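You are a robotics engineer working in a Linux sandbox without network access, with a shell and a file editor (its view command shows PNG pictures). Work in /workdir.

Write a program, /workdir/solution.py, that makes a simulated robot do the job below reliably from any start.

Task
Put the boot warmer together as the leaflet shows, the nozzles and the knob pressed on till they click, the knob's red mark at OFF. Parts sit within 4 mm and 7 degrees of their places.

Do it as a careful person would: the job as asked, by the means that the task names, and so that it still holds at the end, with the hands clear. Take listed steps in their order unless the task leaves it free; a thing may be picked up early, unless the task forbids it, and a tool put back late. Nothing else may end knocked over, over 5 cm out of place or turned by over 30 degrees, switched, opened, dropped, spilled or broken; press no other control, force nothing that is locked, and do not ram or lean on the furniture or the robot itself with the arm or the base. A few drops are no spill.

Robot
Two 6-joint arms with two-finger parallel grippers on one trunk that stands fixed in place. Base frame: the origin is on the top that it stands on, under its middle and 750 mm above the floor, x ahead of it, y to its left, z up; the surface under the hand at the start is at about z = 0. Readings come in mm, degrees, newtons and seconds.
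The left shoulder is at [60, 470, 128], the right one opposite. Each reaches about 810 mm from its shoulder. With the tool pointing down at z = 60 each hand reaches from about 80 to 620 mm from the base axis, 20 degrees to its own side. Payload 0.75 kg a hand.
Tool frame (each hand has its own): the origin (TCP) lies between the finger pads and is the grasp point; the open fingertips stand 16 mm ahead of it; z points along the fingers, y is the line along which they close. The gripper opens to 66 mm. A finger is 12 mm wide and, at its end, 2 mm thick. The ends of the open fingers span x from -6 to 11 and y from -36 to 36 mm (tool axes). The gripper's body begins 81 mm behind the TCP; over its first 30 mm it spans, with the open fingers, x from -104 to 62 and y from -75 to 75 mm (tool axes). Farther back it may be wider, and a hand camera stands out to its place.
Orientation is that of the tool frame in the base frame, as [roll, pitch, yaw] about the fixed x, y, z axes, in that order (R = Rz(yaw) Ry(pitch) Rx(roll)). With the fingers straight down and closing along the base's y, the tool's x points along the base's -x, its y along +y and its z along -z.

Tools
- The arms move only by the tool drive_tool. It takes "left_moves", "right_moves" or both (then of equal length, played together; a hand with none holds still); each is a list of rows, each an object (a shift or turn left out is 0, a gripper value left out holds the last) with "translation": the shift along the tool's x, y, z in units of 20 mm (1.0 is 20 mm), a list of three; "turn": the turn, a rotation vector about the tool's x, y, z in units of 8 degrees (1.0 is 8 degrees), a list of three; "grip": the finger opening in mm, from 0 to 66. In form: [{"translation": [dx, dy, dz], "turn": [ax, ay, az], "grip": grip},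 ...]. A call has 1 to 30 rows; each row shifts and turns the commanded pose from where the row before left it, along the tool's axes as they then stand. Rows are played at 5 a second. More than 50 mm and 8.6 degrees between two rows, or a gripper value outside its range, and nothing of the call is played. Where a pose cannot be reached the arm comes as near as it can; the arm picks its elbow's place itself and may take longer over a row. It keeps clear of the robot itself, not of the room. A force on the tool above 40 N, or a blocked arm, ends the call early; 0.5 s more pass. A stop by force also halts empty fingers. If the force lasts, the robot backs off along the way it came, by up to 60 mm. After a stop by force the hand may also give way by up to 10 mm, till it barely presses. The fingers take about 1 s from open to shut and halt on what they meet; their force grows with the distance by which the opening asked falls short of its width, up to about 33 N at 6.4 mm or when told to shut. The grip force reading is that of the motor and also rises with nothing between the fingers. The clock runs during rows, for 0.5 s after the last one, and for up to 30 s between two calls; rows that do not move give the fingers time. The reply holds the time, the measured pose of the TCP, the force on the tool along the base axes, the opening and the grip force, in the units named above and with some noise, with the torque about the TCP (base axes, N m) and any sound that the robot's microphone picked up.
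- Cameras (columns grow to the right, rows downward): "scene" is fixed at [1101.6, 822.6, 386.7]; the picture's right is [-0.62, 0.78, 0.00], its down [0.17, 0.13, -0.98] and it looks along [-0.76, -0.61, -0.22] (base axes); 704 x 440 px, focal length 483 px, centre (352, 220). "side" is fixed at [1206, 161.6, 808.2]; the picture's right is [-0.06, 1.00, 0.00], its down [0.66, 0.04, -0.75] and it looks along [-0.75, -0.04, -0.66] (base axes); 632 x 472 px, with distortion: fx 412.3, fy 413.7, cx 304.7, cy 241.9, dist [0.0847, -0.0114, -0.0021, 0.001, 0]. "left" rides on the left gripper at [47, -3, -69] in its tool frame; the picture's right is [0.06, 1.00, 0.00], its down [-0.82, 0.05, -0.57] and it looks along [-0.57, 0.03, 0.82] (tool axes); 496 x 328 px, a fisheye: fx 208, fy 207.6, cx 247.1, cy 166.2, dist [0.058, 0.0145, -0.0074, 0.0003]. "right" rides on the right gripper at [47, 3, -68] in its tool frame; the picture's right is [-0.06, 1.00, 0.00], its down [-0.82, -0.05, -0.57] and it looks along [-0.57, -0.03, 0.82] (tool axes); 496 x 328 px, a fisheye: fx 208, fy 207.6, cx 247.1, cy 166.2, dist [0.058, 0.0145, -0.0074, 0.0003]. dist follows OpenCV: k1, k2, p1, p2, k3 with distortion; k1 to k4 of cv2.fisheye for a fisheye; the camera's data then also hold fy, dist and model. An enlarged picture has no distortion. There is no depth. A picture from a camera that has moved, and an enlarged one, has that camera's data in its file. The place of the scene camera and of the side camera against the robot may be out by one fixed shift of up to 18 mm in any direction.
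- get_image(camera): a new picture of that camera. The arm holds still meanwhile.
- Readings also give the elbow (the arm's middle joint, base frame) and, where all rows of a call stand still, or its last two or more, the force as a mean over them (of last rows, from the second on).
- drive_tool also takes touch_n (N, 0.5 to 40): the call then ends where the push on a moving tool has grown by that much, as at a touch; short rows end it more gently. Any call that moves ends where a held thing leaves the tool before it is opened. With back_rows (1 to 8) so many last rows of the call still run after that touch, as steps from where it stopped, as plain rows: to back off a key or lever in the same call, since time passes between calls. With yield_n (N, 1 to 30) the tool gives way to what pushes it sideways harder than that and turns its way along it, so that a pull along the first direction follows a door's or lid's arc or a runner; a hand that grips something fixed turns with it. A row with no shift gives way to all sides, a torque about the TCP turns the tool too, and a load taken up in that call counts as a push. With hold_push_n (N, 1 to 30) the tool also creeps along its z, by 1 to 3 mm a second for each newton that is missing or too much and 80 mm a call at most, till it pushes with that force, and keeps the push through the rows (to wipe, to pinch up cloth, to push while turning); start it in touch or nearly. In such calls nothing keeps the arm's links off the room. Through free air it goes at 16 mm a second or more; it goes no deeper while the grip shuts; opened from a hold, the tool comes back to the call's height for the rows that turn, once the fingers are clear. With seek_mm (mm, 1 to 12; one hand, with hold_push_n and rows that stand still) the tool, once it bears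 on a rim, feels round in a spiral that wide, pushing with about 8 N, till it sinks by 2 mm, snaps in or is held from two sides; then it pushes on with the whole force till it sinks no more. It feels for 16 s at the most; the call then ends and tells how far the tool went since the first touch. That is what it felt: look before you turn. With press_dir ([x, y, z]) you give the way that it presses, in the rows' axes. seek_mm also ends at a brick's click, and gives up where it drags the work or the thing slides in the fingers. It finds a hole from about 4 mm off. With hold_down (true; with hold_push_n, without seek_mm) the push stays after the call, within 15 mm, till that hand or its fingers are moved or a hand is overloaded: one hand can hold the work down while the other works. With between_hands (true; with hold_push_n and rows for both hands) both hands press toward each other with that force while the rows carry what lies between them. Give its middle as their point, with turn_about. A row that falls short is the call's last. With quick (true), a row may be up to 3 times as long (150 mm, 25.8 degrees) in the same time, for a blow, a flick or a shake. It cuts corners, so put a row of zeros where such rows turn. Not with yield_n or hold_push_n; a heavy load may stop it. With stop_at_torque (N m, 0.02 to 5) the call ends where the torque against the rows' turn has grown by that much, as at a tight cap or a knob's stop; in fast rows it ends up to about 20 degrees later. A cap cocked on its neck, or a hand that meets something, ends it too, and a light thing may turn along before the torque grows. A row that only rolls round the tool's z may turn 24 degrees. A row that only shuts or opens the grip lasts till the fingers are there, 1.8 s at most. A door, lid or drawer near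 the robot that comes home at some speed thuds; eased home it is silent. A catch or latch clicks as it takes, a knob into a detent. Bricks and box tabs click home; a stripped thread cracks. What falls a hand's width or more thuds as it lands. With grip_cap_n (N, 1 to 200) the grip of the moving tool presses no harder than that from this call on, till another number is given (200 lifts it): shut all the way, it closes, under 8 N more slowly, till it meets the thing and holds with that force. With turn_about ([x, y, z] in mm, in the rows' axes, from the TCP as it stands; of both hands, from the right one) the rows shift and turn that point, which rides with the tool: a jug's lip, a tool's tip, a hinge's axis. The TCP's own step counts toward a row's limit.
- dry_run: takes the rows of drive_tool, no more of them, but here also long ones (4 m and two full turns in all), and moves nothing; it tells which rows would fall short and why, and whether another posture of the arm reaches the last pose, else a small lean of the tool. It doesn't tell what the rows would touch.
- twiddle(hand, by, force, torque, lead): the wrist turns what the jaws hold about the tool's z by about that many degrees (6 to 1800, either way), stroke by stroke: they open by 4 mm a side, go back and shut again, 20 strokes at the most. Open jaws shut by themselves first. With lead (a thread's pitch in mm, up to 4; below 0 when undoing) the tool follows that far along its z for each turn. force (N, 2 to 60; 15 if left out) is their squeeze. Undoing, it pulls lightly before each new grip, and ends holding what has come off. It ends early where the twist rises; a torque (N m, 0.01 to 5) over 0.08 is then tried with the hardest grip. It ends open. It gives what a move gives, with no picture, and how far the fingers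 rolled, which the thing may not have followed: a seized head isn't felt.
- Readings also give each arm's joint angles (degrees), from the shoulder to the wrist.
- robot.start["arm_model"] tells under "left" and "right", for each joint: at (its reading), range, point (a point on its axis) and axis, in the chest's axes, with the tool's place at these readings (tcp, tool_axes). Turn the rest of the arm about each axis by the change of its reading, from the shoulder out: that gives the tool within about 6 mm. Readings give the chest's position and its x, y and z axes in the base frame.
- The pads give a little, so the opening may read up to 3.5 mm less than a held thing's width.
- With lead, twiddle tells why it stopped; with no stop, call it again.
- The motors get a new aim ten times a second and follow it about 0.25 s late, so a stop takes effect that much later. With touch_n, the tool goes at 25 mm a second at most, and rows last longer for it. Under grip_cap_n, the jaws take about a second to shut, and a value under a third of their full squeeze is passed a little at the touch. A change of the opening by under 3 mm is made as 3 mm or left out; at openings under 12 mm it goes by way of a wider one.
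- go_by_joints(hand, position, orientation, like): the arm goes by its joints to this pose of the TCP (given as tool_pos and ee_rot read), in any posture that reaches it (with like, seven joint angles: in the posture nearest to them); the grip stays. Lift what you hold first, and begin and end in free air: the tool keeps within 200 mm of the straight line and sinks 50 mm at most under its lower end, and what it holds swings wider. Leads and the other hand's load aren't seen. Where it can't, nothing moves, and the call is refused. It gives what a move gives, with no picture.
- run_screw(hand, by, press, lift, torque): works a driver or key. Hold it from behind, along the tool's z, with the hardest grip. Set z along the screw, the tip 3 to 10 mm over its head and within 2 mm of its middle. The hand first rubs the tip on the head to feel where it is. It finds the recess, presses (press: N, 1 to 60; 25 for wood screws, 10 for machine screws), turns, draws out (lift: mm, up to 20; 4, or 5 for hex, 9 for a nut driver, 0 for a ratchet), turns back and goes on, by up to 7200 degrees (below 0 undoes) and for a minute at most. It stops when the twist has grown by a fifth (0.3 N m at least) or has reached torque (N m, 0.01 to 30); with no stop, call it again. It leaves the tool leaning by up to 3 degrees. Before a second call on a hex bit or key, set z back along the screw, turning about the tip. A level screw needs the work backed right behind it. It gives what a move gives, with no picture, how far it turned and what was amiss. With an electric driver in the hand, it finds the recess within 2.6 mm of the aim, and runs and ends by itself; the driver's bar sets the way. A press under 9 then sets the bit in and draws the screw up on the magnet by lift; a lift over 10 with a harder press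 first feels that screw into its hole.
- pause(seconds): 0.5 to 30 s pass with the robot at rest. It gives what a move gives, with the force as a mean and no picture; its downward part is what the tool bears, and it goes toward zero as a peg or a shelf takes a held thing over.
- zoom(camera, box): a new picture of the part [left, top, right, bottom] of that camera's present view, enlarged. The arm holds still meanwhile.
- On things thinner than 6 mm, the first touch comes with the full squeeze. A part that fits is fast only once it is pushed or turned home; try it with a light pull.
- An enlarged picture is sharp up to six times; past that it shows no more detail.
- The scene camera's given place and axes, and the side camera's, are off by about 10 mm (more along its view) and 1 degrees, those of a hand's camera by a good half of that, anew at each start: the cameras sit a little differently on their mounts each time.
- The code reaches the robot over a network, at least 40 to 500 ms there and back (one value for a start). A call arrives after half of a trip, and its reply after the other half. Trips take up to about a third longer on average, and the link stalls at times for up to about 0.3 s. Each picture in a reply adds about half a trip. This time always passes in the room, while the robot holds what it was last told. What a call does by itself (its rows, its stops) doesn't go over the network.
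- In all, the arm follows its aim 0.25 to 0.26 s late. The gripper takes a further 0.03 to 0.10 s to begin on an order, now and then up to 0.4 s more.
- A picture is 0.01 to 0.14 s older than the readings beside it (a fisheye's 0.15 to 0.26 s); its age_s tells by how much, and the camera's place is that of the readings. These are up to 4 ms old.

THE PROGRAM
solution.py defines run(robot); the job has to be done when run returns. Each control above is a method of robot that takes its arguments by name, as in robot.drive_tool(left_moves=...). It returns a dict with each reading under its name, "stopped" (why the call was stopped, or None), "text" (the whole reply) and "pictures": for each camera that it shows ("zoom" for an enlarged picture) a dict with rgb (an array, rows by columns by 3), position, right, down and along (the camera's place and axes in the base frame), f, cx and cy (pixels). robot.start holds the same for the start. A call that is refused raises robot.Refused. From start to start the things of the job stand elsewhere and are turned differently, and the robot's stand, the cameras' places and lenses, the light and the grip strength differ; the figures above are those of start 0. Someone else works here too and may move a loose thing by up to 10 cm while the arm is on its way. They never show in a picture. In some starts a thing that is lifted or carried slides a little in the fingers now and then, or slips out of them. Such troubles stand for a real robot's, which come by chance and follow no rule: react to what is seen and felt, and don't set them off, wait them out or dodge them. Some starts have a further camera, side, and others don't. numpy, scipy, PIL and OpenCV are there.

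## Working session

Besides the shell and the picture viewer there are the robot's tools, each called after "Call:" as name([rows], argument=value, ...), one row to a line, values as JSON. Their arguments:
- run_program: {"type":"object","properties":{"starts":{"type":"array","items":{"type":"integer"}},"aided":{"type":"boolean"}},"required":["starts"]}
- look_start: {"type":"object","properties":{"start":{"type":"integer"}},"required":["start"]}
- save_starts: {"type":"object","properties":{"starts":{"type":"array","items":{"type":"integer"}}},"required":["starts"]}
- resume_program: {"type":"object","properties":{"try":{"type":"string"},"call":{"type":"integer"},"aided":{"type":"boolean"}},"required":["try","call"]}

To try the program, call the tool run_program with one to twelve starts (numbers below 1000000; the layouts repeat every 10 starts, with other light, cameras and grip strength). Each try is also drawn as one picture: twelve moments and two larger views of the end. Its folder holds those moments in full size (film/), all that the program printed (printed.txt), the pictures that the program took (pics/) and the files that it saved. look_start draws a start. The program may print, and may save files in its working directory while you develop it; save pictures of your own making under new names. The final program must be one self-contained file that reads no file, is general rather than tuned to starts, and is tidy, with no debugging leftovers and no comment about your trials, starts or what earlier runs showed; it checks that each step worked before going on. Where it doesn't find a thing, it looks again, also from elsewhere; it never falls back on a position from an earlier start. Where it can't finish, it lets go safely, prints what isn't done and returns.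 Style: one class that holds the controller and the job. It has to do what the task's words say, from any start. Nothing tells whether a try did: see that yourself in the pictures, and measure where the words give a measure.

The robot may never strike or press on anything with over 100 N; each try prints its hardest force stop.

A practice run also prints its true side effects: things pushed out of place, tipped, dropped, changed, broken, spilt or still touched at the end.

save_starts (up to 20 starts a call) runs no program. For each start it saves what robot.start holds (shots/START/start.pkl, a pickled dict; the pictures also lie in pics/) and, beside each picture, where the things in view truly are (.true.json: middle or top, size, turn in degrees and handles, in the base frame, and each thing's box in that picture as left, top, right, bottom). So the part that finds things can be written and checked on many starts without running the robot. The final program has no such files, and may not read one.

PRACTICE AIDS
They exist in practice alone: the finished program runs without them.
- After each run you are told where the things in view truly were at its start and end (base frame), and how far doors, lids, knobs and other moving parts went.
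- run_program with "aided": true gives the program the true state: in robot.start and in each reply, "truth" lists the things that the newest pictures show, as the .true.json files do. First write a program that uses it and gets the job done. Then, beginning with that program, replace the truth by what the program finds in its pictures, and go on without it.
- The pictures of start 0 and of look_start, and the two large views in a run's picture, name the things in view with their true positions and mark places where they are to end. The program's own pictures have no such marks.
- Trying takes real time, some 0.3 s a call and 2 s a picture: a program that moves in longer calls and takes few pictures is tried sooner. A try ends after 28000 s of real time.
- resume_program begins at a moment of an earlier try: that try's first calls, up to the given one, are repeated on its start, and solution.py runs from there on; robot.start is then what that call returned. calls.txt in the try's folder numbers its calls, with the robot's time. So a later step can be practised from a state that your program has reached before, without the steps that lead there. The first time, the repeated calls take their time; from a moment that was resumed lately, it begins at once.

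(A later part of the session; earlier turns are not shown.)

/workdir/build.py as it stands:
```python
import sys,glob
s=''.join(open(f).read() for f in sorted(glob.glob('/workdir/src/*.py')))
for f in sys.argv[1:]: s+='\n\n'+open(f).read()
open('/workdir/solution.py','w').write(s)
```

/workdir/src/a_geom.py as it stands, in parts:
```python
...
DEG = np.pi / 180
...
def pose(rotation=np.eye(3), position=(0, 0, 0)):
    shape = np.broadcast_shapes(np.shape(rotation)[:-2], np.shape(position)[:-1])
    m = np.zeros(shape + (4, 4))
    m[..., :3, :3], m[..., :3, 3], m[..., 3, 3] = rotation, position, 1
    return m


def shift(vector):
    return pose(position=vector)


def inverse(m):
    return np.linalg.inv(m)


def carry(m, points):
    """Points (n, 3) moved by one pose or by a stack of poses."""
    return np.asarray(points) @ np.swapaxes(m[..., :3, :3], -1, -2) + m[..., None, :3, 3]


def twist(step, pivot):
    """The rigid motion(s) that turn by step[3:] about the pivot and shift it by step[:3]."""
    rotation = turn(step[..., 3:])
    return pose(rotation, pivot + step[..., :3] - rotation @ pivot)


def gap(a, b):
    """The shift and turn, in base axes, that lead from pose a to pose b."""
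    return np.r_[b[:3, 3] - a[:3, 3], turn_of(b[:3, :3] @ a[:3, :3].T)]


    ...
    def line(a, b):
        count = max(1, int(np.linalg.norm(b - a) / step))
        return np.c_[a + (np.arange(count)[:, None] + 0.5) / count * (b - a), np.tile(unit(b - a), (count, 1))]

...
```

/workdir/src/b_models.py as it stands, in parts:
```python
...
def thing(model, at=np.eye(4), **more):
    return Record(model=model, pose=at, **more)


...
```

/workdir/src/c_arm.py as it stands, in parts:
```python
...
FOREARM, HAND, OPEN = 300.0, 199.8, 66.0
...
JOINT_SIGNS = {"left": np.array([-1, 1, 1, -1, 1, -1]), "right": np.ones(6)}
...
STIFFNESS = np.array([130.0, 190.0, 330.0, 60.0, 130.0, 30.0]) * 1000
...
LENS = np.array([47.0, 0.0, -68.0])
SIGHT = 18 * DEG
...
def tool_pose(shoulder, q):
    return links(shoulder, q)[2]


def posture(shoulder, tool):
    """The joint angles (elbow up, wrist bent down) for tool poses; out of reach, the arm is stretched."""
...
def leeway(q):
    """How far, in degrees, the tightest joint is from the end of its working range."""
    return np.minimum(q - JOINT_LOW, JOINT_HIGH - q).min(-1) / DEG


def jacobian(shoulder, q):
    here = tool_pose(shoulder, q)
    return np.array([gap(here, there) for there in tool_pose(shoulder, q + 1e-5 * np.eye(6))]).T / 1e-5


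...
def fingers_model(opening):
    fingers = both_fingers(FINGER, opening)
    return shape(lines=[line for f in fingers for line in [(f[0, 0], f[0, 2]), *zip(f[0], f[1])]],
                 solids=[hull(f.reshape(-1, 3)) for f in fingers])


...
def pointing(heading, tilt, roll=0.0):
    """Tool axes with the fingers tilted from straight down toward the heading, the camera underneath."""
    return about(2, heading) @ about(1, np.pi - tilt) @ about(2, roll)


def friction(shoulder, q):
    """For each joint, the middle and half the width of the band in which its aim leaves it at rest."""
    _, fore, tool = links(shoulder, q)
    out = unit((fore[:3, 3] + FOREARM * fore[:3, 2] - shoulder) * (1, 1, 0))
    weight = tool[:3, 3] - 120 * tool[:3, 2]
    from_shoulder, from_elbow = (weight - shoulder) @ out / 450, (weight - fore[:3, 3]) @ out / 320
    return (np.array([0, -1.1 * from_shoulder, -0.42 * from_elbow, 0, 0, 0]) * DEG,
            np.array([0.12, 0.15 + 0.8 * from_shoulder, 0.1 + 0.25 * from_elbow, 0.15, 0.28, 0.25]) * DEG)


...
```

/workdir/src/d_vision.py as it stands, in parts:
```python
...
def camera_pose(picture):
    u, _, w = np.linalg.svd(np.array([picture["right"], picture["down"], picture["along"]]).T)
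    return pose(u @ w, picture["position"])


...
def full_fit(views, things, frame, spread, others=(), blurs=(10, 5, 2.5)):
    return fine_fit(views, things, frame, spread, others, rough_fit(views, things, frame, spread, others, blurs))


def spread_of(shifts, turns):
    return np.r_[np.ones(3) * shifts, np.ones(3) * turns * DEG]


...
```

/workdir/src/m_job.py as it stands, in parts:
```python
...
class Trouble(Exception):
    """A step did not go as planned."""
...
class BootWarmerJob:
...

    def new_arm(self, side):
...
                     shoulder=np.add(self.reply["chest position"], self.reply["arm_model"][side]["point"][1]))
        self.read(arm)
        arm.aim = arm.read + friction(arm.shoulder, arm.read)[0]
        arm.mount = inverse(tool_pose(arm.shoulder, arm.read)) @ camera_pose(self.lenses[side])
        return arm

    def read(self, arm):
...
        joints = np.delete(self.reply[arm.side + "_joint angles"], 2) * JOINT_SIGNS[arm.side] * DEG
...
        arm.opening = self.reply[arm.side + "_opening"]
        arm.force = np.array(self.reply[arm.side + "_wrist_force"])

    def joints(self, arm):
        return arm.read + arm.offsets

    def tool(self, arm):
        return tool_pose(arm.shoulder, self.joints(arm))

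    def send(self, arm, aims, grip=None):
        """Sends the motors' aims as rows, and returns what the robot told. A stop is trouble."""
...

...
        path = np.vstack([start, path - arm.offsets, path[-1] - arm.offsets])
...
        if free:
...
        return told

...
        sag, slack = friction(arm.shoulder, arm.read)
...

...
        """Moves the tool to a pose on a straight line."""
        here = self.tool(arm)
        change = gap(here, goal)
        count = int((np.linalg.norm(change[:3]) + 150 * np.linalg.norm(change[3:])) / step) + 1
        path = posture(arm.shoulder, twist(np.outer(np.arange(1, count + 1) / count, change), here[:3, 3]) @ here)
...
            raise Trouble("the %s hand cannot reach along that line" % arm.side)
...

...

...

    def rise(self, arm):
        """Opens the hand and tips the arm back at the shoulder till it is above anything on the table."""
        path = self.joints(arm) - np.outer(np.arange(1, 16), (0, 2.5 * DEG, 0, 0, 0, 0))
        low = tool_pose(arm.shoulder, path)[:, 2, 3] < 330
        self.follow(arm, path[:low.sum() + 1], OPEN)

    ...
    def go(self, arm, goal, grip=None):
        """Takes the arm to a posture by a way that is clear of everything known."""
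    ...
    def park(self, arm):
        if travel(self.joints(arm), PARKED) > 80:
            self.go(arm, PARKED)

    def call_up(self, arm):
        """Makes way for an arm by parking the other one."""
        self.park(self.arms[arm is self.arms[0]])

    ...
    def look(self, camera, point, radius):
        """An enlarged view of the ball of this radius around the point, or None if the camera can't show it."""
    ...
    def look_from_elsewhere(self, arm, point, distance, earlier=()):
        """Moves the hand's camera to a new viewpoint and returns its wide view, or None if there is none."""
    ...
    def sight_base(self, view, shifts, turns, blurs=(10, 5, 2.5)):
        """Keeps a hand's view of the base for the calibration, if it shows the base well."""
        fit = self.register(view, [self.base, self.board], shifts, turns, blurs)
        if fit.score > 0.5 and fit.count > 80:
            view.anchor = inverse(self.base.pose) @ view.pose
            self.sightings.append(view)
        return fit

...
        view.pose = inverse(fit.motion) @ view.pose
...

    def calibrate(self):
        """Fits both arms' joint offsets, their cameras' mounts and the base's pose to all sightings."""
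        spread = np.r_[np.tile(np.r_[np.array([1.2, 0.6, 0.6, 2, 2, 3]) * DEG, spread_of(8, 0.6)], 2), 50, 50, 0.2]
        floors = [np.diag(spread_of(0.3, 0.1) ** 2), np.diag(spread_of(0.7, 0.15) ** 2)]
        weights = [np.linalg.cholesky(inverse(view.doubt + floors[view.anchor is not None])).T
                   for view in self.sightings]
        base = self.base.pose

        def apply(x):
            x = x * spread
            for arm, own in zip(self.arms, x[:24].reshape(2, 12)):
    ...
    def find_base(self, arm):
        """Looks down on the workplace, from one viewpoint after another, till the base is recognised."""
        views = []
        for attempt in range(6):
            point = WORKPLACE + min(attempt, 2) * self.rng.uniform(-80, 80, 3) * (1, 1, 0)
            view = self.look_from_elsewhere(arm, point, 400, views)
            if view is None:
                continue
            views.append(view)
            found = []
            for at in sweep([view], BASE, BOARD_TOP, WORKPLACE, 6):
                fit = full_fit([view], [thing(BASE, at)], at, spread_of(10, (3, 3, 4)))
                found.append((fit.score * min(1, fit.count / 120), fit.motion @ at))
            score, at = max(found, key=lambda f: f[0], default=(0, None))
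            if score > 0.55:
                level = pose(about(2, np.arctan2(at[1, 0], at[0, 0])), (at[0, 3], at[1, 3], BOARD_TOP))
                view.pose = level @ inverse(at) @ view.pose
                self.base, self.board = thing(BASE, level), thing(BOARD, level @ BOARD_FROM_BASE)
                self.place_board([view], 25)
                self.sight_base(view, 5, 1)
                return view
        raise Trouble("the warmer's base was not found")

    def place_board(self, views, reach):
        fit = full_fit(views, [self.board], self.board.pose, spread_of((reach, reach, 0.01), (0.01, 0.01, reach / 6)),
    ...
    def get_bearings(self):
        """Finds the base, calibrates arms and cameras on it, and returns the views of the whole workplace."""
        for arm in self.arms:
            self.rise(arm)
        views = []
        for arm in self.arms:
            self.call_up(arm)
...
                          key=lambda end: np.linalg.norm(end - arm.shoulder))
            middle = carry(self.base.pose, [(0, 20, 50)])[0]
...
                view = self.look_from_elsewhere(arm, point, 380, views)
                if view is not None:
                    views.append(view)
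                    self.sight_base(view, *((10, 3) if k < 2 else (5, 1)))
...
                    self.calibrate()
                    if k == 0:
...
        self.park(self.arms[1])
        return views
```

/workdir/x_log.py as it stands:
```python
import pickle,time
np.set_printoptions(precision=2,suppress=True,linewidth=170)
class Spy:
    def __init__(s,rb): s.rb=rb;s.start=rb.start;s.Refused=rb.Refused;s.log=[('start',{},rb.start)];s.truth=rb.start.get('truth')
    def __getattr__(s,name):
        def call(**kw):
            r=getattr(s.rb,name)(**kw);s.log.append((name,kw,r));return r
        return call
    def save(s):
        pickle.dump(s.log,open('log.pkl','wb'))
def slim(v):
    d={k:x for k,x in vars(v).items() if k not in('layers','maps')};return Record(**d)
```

View /workdir/tmp/a.jpg

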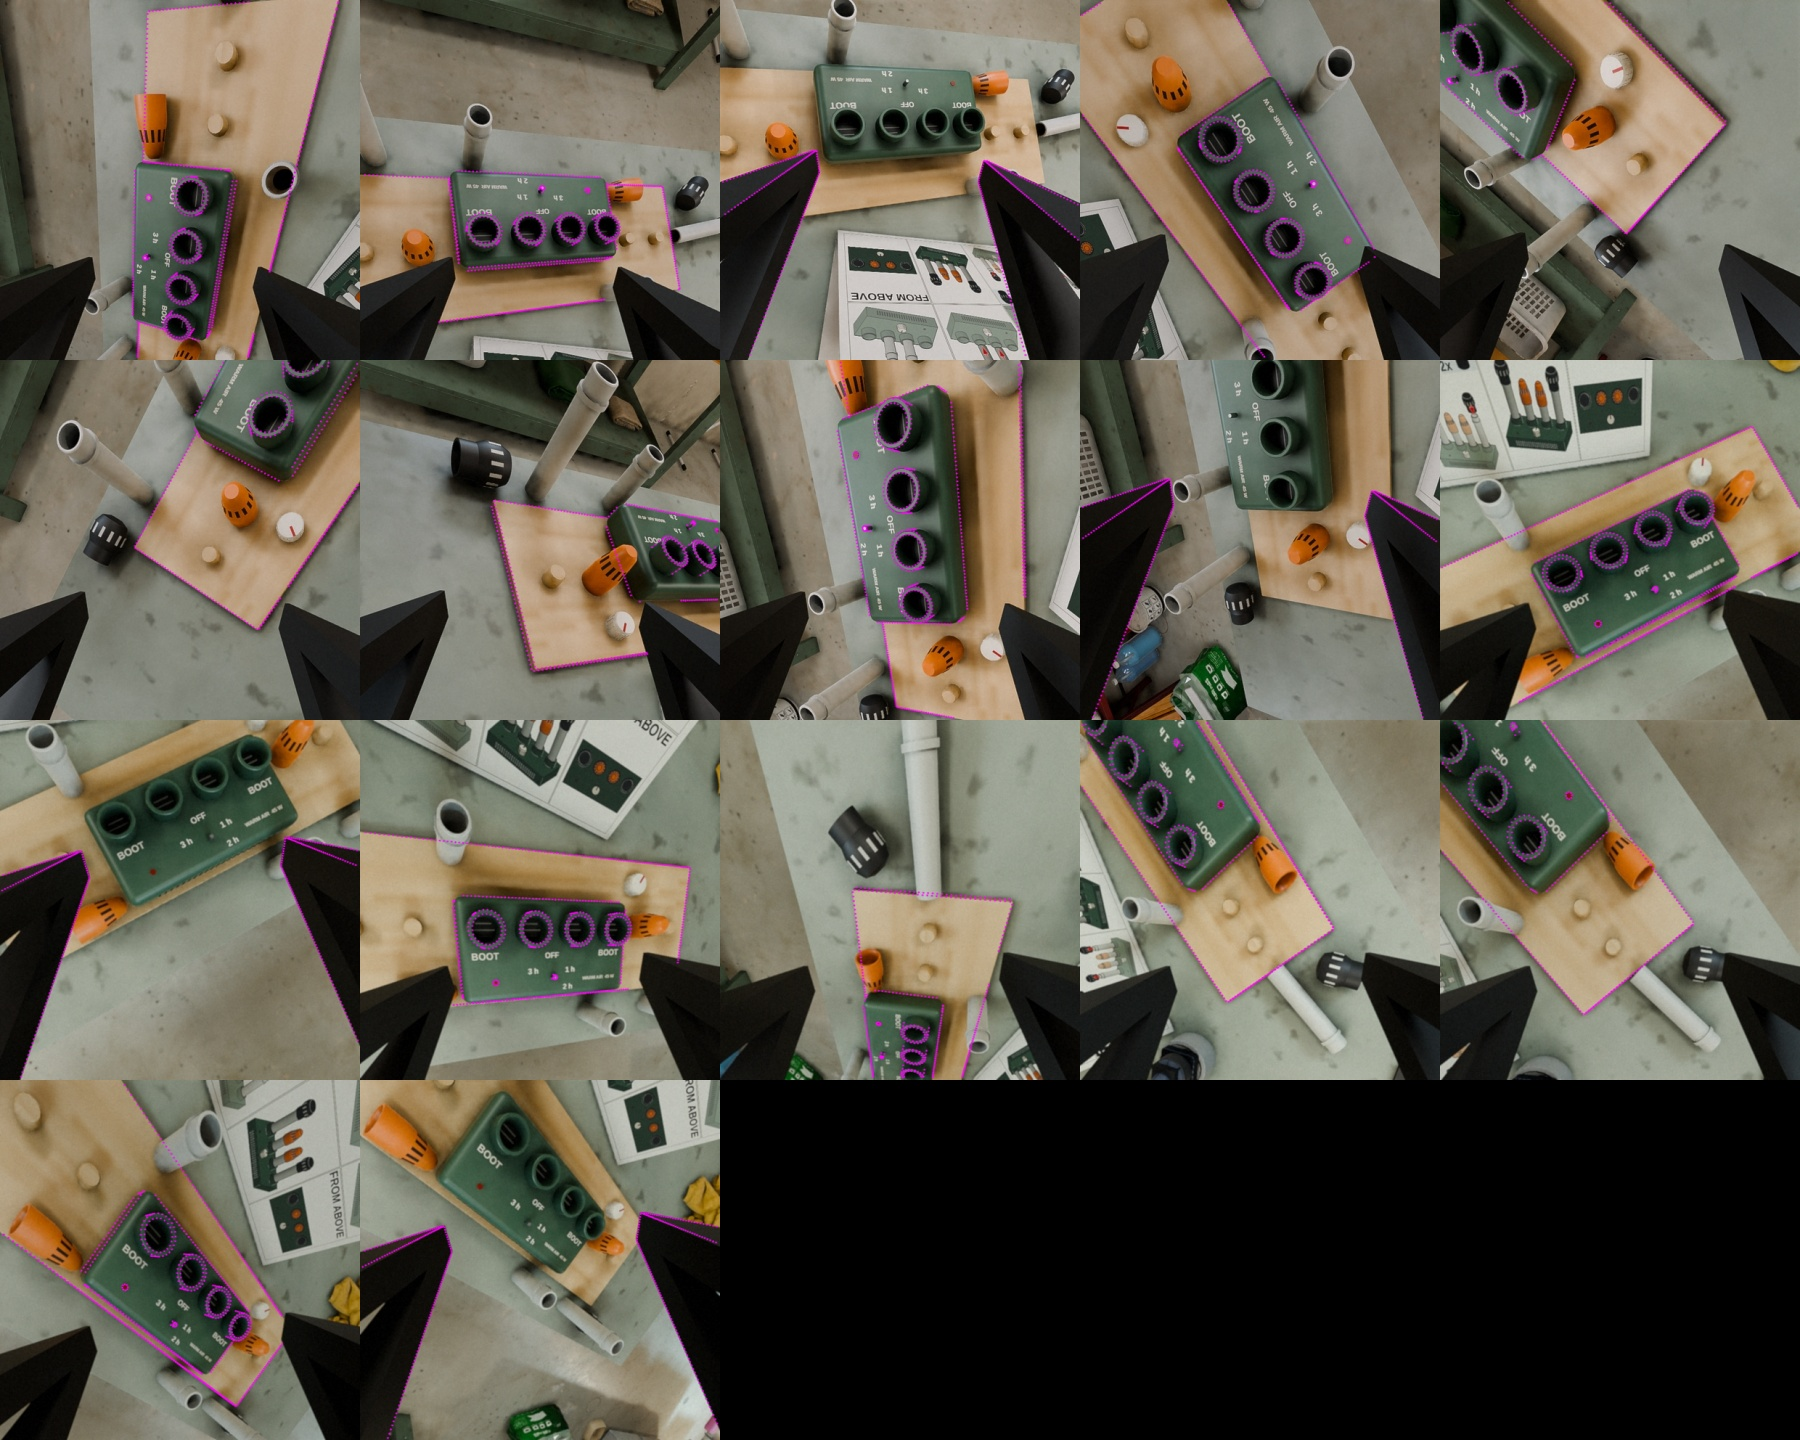

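```bash
cd /workdir && python3 - <<'E'
import re
s=open('src/m_job.py').read()
def sub(a,b,new):
    global s
    i=s.index(a);j=s.index(b,i);s=s[:i]+new+s[j:]
sub("    def new_arm(","    def joints(",'''    def new_arm(self, side):
        arm = Record(side=side, offsets=np.zeros(6), lens=np.eye(4), play=np.ones(6), held=None, grasp=None,
                     shoulder=np.add(self.reply["chest position"], self.reply["arm_model"][side]["point"][1]))
        self.read(arm)
        arm.aim = arm.read + friction(arm.shoulder, arm.read)[0]
        arm.mount = inverse(tool_pose(arm.shoulder, arm.read)) @ camera_pose(self.lenses[side])
        return arm

    def read(self, arm):
        """Takes the arm's state from the last reply; the tool's position refines the rounded joint readings."""
        joints = np.delete(self.reply[arm.side + "_joint angles"], 2) * JOINT_SIGNS[arm.side] * DEG
        miss = self.reply[arm.side + "_tool_pos"] - tool_pose(arm.shoulder, joints)[:3, 3]
        arm.read = joints + np.linalg.pinv(jacobian(arm.shoulder, joints)[:3]) @ miss
        arm.opening = self.reply[arm.side + "_opening"]
        arm.force = np.array(self.reply[arm.side + "_wrist_force"])

''')
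s=s.replace("arm.aim, arm.way = arm.read, np.zeros(6)","arm.aim = arm.read")
sub("    def follow(","    def rise(",'''    def follow(self, arm, path, grip=None, free=True):
        """Drives along true joint angles. Each joint's aim leads by what its friction costs, and at the end
        returns to where the joint does not creep. In free air, the outcome corrects the record of the aim."""
        start = arm.read
        path = np.vstack([start, path - arm.offsets, path[-1] - arm.offsets])
        sag, slack = np.moveaxis([friction(arm.shoulder, q) for q in path], 1, 0)
        slack, way = slack * arm.play, np.zeros(path.shape)
        for k in range(len(path) - 1):
            step = path[k + 1] - path[k]
            way[k:] = np.where(abs(step) > 1e-6, np.sign(step), way[k])
        told = self.send(arm, np.vstack([path + sag + way * slack, path[-1] + sag[-1]]), grip)
        if free:
            arm.aim = np.where(abs(path[-1] - start) > slack[-1], arm.read + sag[-1], arm.aim)
        return told

    def feel_play(self, arm):
        """Measures the width of each joint's friction band by rocking the arm a little."""
        middle, lags = arm.aim, []
        for way in (-1, 1, -1, 1):
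            self.send(arm, np.linspace(arm.aim, middle + way * ROCKING, 5)[1:])
            lags.append(way * (arm.aim - arm.read))
        sag, slack = friction(arm.shoulder, arm.read)
        arm.play = np.clip(np.mean(lags, axis=0) / slack, 0.4, 2.5)
        relaxed = arm.aim - slack * arm.play
        self.send(arm, [relaxed])
        arm.aim = arm.read + sag

    def glide(self, arm, goal, step=7.0, grip=None, free=True):
        """Moves the tool to a pose on a straight line."""
        here = self.tool(arm)
        change = gap(here, goal)
        count = int((np.linalg.norm(change[:3]) + 150 * np.linalg.norm(change[3:])) / step) + 1
        path = posture(arm.shoulder, twist(np.outer(np.arange(1, count + 1) / count, change), here[:3, 3]) @ here)
        if leeway(path).min() < min(-6, leeway(self.joints(arm)) - 1):
            raise Trouble("the %s hand cannot reach along that line" % arm.side)
        return self.follow(arm, path, grip, free)

    def settle(self, arm, goal, across=0.6, along=2.0, point=np.zeros(3)):
        """Corrects the tool's pose till a point that rides with it is within these level and upright limits.

        A joint can't make a step much smaller than its friction band, so other joints take such steps over."""
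        limits = spread_of((across, across, along), 0.9)
        for _ in range(6):
            here, q = self.tool(arm), self.joints(arm)
            miss = gap(here @ shift(point), goal @ shift(point)) / limits
            if np.linalg.norm(miss) < 1:
                return
            if np.linalg.norm(gap(here, goal)[:3]) > 8:
                self.glide(arm, goal)
                continue
            rates = jacobian(arm.shoulder, q)
            rates[:3] += np.cross(rates[3:].T, here[:3, :3] @ point).T
            least, used = 0.3 * friction(arm.shoulder, q)[1] * arm.play, np.ones(6, bool)
            while used.any():
                usable = rates * used * least / limits[:, None]
                steps = np.linalg.solve(usable.T @ usable + 0.0005 * np.eye(6), usable.T @ miss)
                if abs(steps[used]).min() >= 1:
                    break
                used[np.where(used, abs(steps), np.inf).argmin()] = False
            else:
                return
            self.follow(arm, (q + steps * least)[None])

''')
sub("    def sight_fingers(","    def calibrate(",'''    def sight_fingers(self, arm, views):
        """Finds the camera's place on the hand from views of the open fingers."""
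        views = [Record(**{**vars(view), "blockers": [], "pose": arm.lens @ view.mount}) for view in views]
        view, spread = views[0], spread_of(7, 0.6)
        fit = full_fit(views, [thing(fingers_model(OPEN))], view.pose, spread, blurs=(16, 8, 4, 2.5))
        view.pose = inverse(fit.motion) @ view.pose
        view.doubt, view.anchor, view.fit = spread[:, None] * inverse(fit.sureness) * spread, None, fit
        if fit.score > 0.4:
            self.sightings = [s for s in self.sightings if s.arm is not arm or s.anchor is not None] + [view]
            arm.lens = view.pose @ inverse(view.mount)

''')
s=s.replace("spread_of(5, 0.6)], 2)","spread_of(8, 0.6)], 2)")
sub("        views = [self.find_base(","        self.park(self.arms[1])",'''        views = []
        for arm in self.arms:
            self.call_up(arm)
            fingers = [self.look(arm.side, self.tool(arm)[:3, 3], 50)]
            self.sight_fingers(arm, fingers)
            if self.base is None:
                views.append(self.find_base(arm))
            ends = sorted(carry(self.base.pose, [(-270, 10, 20), (230, 10, 20)]),
                          key=lambda end: np.linalg.norm(end - arm.shoulder))
            middle = carry(self.base.pose, [(0, 20, 50)])[0]
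            for k, point in enumerate([middle, ends[0], ends[0], middle, ends[0], middle]):
                view = self.look_from_elsewhere(arm, point, 380, views)
                if view is not None:
                    views.append(view)
                    self.sight_base(view, *((10, 3) if k < 2 else (5, 1)))
                    if k in (1, 4):
                        fingers.append(self.look(arm.side, self.tool(arm)[:3, 3], 50))
                        self.sight_fingers(arm, fingers)
                    self.calibrate()
                    if k == 0:
                        self.feel_play(arm)
''')
open('src/m_job.py','w').write(s)
s=open('src/c_arm.py').read()
s=s.replace("0.1 + 0.3 * from_elbow, 0.1, 0.22, 0.22]","0.1 + 0.25 * from_elbow, 0.15, 0.28, 0.25]")
s=s.replace("LENS = np","ROCKING = np.array([1.2, 2.2, -1.6, 1.5, 1.5, 1.5]) * DEG\nLENS = np")
open('src/c_arm.py','w').write(s)
s=open('src/m_job.py').read()
s=s.replace("lags.append(way * (arm.aim - arm.read))","lags.append(way * np.sign(ROCKING) * (arm.aim - arm.read))").replace("relaxed = arm.aim - slack * arm.play\n        self.send(arm, [relaxed])","self.send(arm, [arm.aim - np.sign(ROCKING) * slack * arm.play])")
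open('src/m_job.py','w').write(s)
E
cat > x1.py <<'E'
def run(robot):
    rb=Spy(robot);j=BootWarmerJob(rb);t0=time.process_time()
    try:
        V=j.get_bearings()
        F=[j.look(c,j.base.pose[:3,3],450) for c in j.fixed]+[j.look(c,carry(j.base.pose,[(x,20,50)])[0],230) for c in j.fixed for x in(-230,200)]
        print('cpu',time.process_time()-t0,'t',j.reply['t'],'base',j.base.pose[:3,3],len(j.sightings),[np.r_[a.offsets/DEG,a.lens[:3,3],a.play] for a in j.arms])
        pickle.dump(dict(V=[slim(v) for v in V],F=[slim(v) for v in F if v],S=[slim(v) for v in j.sightings],arms=j.arms,base=j.base.pose,board=j.board.pose,fixed=j.fixed),open('views.pkl','wb'))
        arm=j.arms[1];j.go(arm,posture(arm.shoulder,pose(pointing(1.0,.7),(370,-40,310))));A=j.tool(arm);o=''
        for d in [(0,0,-20),(2,0,-2),(0,2,0),(-1,-1,0),(0,0,-8),(1,0,0),(0,0,30)]:
            A=shift(d)@A;n=len(rb.log);j.settle(arm,A);o+=f' {len(rb.log)-n}{gap(j.tool(arm),A)[:3].round(1)}'
        j.reply=rb.pause(seconds=10);j.read(arm);print(o,'creep',gap(j.tool(arm),A)[:3])
    finally: rb.save()
E
python3 build.py x_log.py x1.py && python3 -c "import solution"
```

```text
(no output)
```

Call:
run_program(starts=[0,1,3,4,5,6,7,8,9,12], aided=true)

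```text
start 0: the simulator could not run this start; take another

start 1: the simulator could not run this start; take another

start 3: the program did not end by itself; ended at 93 s after 30 calls; force stops 0; side effects: none; picture: runs/012_start3/film.png
truly, at the start (base frame, mm): long air tube middle [157.0, -204.0, 18.0], turned 143.0 degrees; short air tube middle [263.0, 55.0, 62.0], turned 157.0 degrees; short air tube middle [584.0, 35.0, 53.0], turned -81.0 degrees; long air tube middle [682.0, 134.0, 83.0], turned -64.0 degrees; boot nozzle middle [229.0, -238.0, 25.0], turned 176.0 degrees; mitten nozzle middle [360.0, -108.0, 28.0], turned 117.0 degrees; mitten nozzle middle [545.0, 206.0, 46.0], turned -156.0 degrees; boot nozzle middle [744.0, 189.0, 25.0], turned -45.0 degrees; timer knob middle [490.0, 246.0, 19.0], turned 10.0 degrees; boot warmer leaflet middle [177.0, 235.0, 133.0], turned 30.0 degrees; boot warmer base middle [442.0, 53.0, 46.0], turned 45.0 degrees; warmer parts board middle [421.0, 74.0, 15.0], turned 45.0 degrees
truly, at the end (base frame, mm): long air tube middle [157.0, -204.0, 18.0], turned 143.0 degrees; short air tube middle [263.0, 55.0, 62.0], turned 157.0 degrees; short air tube middle [584.0, 35.0, 53.0], turned -81.0 degrees; long air tube middle [682.0, 134.0, 83.0], turned -64.0 degrees; boot nozzle middle [229.0, -238.0, 25.0], turned 176.0 degrees; mitten nozzle middle [360.0, -108.0, 28.0], turned 117.0 degrees; mitten nozzle middle [545.0, 206.0, 46.0], turned -156.0 degrees; boot nozzle middle [744.0, 189.0, 25.0], turned -45.0 degrees; timer knob middle [490.0, 246.0, 19.0], turned 10.0 degrees; boot warmer leaflet middle [177.0, 235.0, 133.0], turned 30.0 degrees; boot warmer base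 middle [442.0, 53.0, 46.0], turned 45.0 degrees; warmer parts board middle [421.0, 74.0, 15.0], turned 45.0 degrees

start 4: the simulator could not run this start; take another

start 5: the simulator could not run this start; take another

start 6: the program ran to its end; ended at 238 s after 88 calls; force stops 0; side effects: none; picture: runs/012_start6/film.png
truly, at the start (base frame, mm): long air tube middle [262.0, -271.0, 83.0], turned -26.0 degrees; short air tube middle [193.0, -2.0, 62.0], turned -162.0 degrees; short air tube middle [546.0, 204.0, 62.0], turned 45.0 degrees; long air tube middle [585.0, 154.0, 92.0], turned 58.0 degrees; boot nozzle middle [276.0, -180.0, 34.0], turned 108.0 degrees; mitten nozzle middle [411.0, -181.0, 19.0], turned -43.0 degrees; mitten nozzle middle [667.0, 112.0, 18.0], turned 58.0 degrees; boot nozzle middle [710.0, 148.0, 24.0], turned -17.0 degrees; timer knob middle [440.0, 209.0, 19.0], turned -104.0 degrees; boot warmer leaflet middle [216.0, 279.0, 133.0], turned 45.0 degrees; boot warmer base middle [442.0, 53.0, 46.0], turned 45.0 degrees; warmer parts board middle [421.0, 74.0, 15.0], turned 45.0 degrees
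truly, at the end (base frame, mm): long air tube middle [262.0, -271.0, 83.0], turned -26.0 degrees; short air tube middle [193.0, -2.0, 62.0], turned -162.0 degrees; short air tube middle [546.0, 204.0, 62.0], turned 45.0 degrees; long air tube middle [585.0, 154.0, 92.0], turned 58.0 degrees; boot nozzle middle [276.0, -180.0, 34.0], turned 108.0 degrees; mitten nozzle middle [411.0, -181.0, 19.0], turned -43.0 degrees; mitten nozzle middle [667.0, 112.0, 18.0], turned 58.0 degrees; boot nozzle middle [710.0, 148.0, 24.0], turned -17.0 degrees; timer knob middle [440.0, 209.0, 19.0], turned -104.0 degrees; boot warmer base middle [442.0, 53.0, 46.0], turned 45.0 degrees; warmer parts board middle [421.0, 74.0, 15.0], turned 45.0 degrees; boot warmer leaflet middle [216.0, 279.0, 133.0], turned 45.0 degrees; yellow t-shirt middle [555.0, 599.0, 34.0], its own corners (two of the hem, then the upper outer ends) [[581.0, 663.0, 1.0], [578.0, 594.0, 1.0], [470.0, 528.0, 1.0], [510.0, 620.0, 1.0]], the middle of its top edge [529.0, 602.0, 64.0], 17% lying open
cpu 60.256012055 t 171.0 base [438.89  51.33   9.  ] 15 [array([-0.38, -0.03, -0.16,  0.82,  0.69,  1.99,  1.8 , -1.74,  2.  ,  1.35,  1.2 ,  1.75,  1.3 ,  1.21,  0.4 ]), array([ 0.14, -0.38,  0.14, -0.74,  0.69,  2.86, -2.32, -1.53, -2.14,  0.97,  1.13,  0.9 ,  1.49,  0.66,  0.5 ])]
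 2[0.4 0.2 0.8] 6[ 0.3  0.2 -0.7] 1[-0.4  0.1  1.5] 3[ 0.2 -0.2 -0.5] 6[0.4 0.4 0.2] 4[ 0.3 -0.3 -1. ] 1[-0.3  0.2  0.3] creep [-0.59  0.59 -2.1 ]

start 7: the program ran to its end; ended at 255 s after 91 calls; force stops 0; side effects: none; picture: runs/012_start7/film.png
truly, at the start (base frame, mm): long air tube middle [227.0, -125.0, 92.0], turned 72.0 degrees; short air tube middle [280.0, 55.0, 62.0], turned -64.0 degrees; short air tube middle [602.0, 157.0, 62.0], turned 114.0 degrees; long air tube middle [572.0, 281.0, 92.0], turned -64.0 degrees; boot nozzle middle [185.0, -178.0, 25.0], turned -115.0 degrees; mitten nozzle middle [361.0, -204.0, 19.0], turned -108.0 degrees; mitten nozzle middle [642.0, 92.0, 19.0], turned 5.0 degrees; boot nozzle middle [671.0, 194.0, 34.0], turned 24.0 degrees; timer knob middle [404.0, 204.0, 19.0], turned -96.0 degrees; boot warmer leaflet middle [204.0, 270.0, 133.0], turned 55.0 degrees; boot warmer base middle [442.0, 53.0, 46.0], turned 45.0 degrees; warmer parts board middle [421.0, 74.0, 15.0], turned 45.0 degrees
truly, at the end (base frame, mm): long air tube middle [227.0, -125.0, 92.0], turned 72.0 degrees; short air tube middle [280.0, 55.0, 62.0], turned -64.0 degrees; short air tube middle [602.0, 157.0, 62.0], turned 114.0 degrees; long air tube middle [572.0, 281.0, 92.0], turned -64.0 degrees; boot nozzle middle [185.0, -178.0, 25.0], turned -115.0 degrees; mitten nozzle middle [361.0, -204.0, 19.0], turned -108.0 degrees; mitten nozzle middle [642.0, 92.0, 19.0], turned 5.0 degrees; boot nozzle middle [671.0, 194.0, 34.0], turned 24.0 degrees; timer knob middle [404.0, 204.0, 19.0], turned -96.0 degrees; boot warmer base middle [442.0, 53.0, 46.0], turned 45.0 degrees; warmer parts board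 middle [421.0, 74.0, 15.0], turned 45.0 degrees; boot warmer leaflet middle [204.0, 270.0, 133.0], turned 55.0 degrees; yellow t-shirt middle [555.0, 599.0, 34.0], its own corners (two of the hem, then the upper outer ends) [[581.0, 663.0, 1.0], [578.0, 593.0, 1.0], [470.0, 528.0, 1.0], [510.0, 619.0, 1.0]], the middle of its top edge [529.0, 601.0, 64.0], 17% lying open
cpu 58.928624657 t 172.1 base [439.2   51.15   9.  ] 15 [array([-1.27,  0.14,  0.16,  2.71,  0.03,  0.71, -2.77,  7.51,  2.54,  1.09,  1.1 ,  1.23,  1.87,  0.9 ,  0.4 ]), array([-0.94, -0.34,  0.05,  2.01,  1.33, -0.99, -7.34, -3.52,  9.79,  1.55,  1.16,  1.84,  1.44,  1.3 ,  0.8 ])]
 5[-0.  -0.  -0.1] 3[-0.4  0.4 -0. ] 3[-0.2 -0.  -0.2] 1[-0.2  0.2  0.9] 6[ 0.  -0.8 -2.1] 6[ 1.2 -0.6 -0.8] 5[-0.1 -0.1 -1.3] creep [-0.    0.   -0.13]

start 8: the simulator could not run this start; take another

start 9: the simulator could not run this start; take another

start 12: the program ran to its end; ended at 263 s after 99 calls; force stops 0; side effects: none; picture: runs/012_start12/film.png
truly, at the start (base frame, mm): long air tube middle [315.0, -159.0, 92.0], turned -117.0 degrees; short air tube middle [347.0, -104.0, 62.0], turned 11.0 degrees; short air tube middle [546.0, 204.0, 62.0], turned 45.0 degrees; long air tube middle [593.0, 32.0, 83.0], turned -73.0 degrees; boot nozzle middle [293.0, -257.0, 25.0], turned -90.0 degrees; mitten nozzle middle [413.0, -138.0, 20.0], turned 7.0 degrees; mitten nozzle middle [601.0, 148.0, 46.0], turned 45.0 degrees; boot nozzle middle [655.0, 202.0, 43.0], turned 45.0 degrees; timer knob middle [360.0, 214.0, 10.0], turned -73.0 degrees; boot warmer leaflet middle [222.0, 285.0, 133.0], turned 48.0 degrees; boot warmer base middle [442.0, 53.0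, 46.0], turned 45.0 degrees; warmer parts board middle [421.0, 74.0, 15.0], turned 45.0 degrees
truly, at the end (base frame, mm): long air tube middle [315.0, -159.0, 92.0], turned -117.0 degrees; short air tube middle [347.0, -104.0, 62.0], turned 11.0 degrees; short air tube middle [546.0, 204.0, 62.0], turned 45.0 degrees; long air tube middle [593.0, 32.0, 83.0], turned -73.0 degrees; boot nozzle middle [293.0, -257.0, 25.0], turned -90.0 degrees; mitten nozzle middle [413.0, -138.0, 20.0], turned 7.0 degrees; mitten nozzle middle [601.0, 148.0, 46.0], turned 45.0 degrees; boot nozzle middle [655.0, 202.0, 43.0], turned 45.0 degrees; timer knob middle [360.0, 214.0, 10.0], turned -73.0 degrees; boot warmer base middle [442.0, 53.0, 46.0], turned 45.0 degrees; warmer parts board middle [421.0, 74.0, 15.0], turned 45.0 degrees; boot warmer leaflet middle [222.0, 285.0, 133.0], turned 48.0 degrees; yellow t-shirt middle [555.0, 599.0, 34.0], its own corners (two of the hem, then the upper outer ends) [[581.0, 663.0, 1.0], [578.0, 593.0, 1.0], [470.0, 528.0, 1.0], [510.0, 619.0, 1.0]], the middle of its top edge [529.0, 601.0, 64.0], 17% lying open
cpu 63.405812689 t 180.7 base [439.06  60.24   9.  ] 15 [array([-0.4 , -0.21,  0.47,  3.34,  1.94,  1.75, -6.37, -3.48,  4.82,  1.4 ,  1.07,  1.41,  1.54,  0.52,  1.  ]), array([  0.49,   0.51,  -0.63,  -0.04,  -0.1 ,   2.09,  15.  ,   3.53, -14.77,   1.21,   1.28,   2.05,   1.  ,   1.45,   1.3 ])]
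 4[ 0.9  0.6 -0.9] 6[-0.2 -0.4 -2.1] 5[-0.1  0.3 -1.4] 6[-0.8  1.4  0.3] 6[ 0.5  0.4 -2.4] 4[ 0.2 -0.1  0.1] 2[0.2 0.1 1.3] creep [0.3  0.3  0.72]
```

```bash
cd /workdir && ls runs/ && ls -la runs/012_start3 runs/012_start6 | head -40; tail -5 runs/012_start3/calls.txt | cut -c1-200; cat runs/012_start3/printed.txt; free -m; cat /sys/fs/cgroup/memory.max /sys/fs/cgroup/memory.peak /sys/fs/cgroup/memory.events 2>/dev/null; df -h /workdir | tail -1; du -sh runs
```

```text
002_start4
003_start6
004_start8
005_start8
006_start8
007_start8
008_start8
009_start3
010_start3
011_start3
012_start0
012_start1
012_start12
012_start3
012_start4
012_start5
012_start6
012_start7
012_start8
012_start9
runs/012_start3:
total 1732
drwxr-xr-x  4 agent agent    4096 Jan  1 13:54 .
drwxr-xr-x 22 agent agent    4096 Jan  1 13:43 ..
-rw-r--r--  1 agent agent     565 Jan  1  1970 calls.txt
drwxr-xr-x  2 agent agent    4096 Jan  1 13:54 film
-rw-r--r--  1 agent agent 1697471 Jan  1  1970 film.png
drwxr-xr-x  2 agent agent    4096 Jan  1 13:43 pics
-rw-r--r--  1 agent agent       0 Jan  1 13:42 printed.txt
-rw-r--r--  1 agent agent   50654 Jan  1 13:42 solution.py

runs/012_start6:
total 40148
drwxr-xr-x  4 agent agent     4096 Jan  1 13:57 .
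drwxr-xr-x 22 agent agent     4096 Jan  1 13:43 ..
-rw-r--r--  1 agent agent     1736 Jan  1  1970 calls.txt
drwxr-xr-x  2 agent agent     4096 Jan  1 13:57 film
-rw-r--r--  1 agent agent  1704244 Jan  1  1970 film.png
-rw-r--r--  1 agent agent 22663834 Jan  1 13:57 log.pkl
drwxr-xr-x  2 agent agent     4096 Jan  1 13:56 pics
-rw-r--r--  1 agent agent      432 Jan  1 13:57 printed.txt
-rw-r--r--  1 agent agent    50654 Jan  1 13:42 solution.py
-rw-r--r--  1 agent agent 16658399 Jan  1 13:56 views.pkl
26 78.3 s drive_tool
27 78.4 s zoom
28 78.9 s zoom
29 86.5 s drive_tool
30 93.2 s drive_tool
               total        used        free      shared  buff/cache   available
Mem:            3984         268        3796          13          88        3716
Swap:              0           0           0
/dev/vda        252G  1.8G   80G   3% /
399M	runs
```

```bash
cd /workdir; ls; wc -l src/*.py; ls runs | tail -20; ls runs/012_start0 runs/012_start3 runs/012_start6
```

```text
build.py
dev.py
lib0.py
logsheet.py
mont.py
old
pics
runs
sheet.py
shots
show.py
solution.py
src
start0
t_base.py
t_cal.py
t_fr.py
tmp
x1.py
x2.py
x_log.py
  172 src/a_geom.py
   86 src/b_models.py
  172 src/c_arm.py
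  219 src/d_vision.py
  354 src/m_job.py
 1003 total
002_start4
003_start6
004_start8
005_start8
006_start8
007_start8
008_start8
009_start3
010_start3
011_start3
012_start0
012_start1
012_start12
012_start3
012_start4
012_start5
012_start6
012_start7
012_start8
012_start9
runs/012_start0:
pics
printed.txt
solution.py

runs/012_start3:
calls.txt
film
film.png
pics
printed.txt
solution.py

runs/012_start6:
calls.txt
film
film.png
log.pkl
pics
printed.txt
solution.py
views.pkl
```

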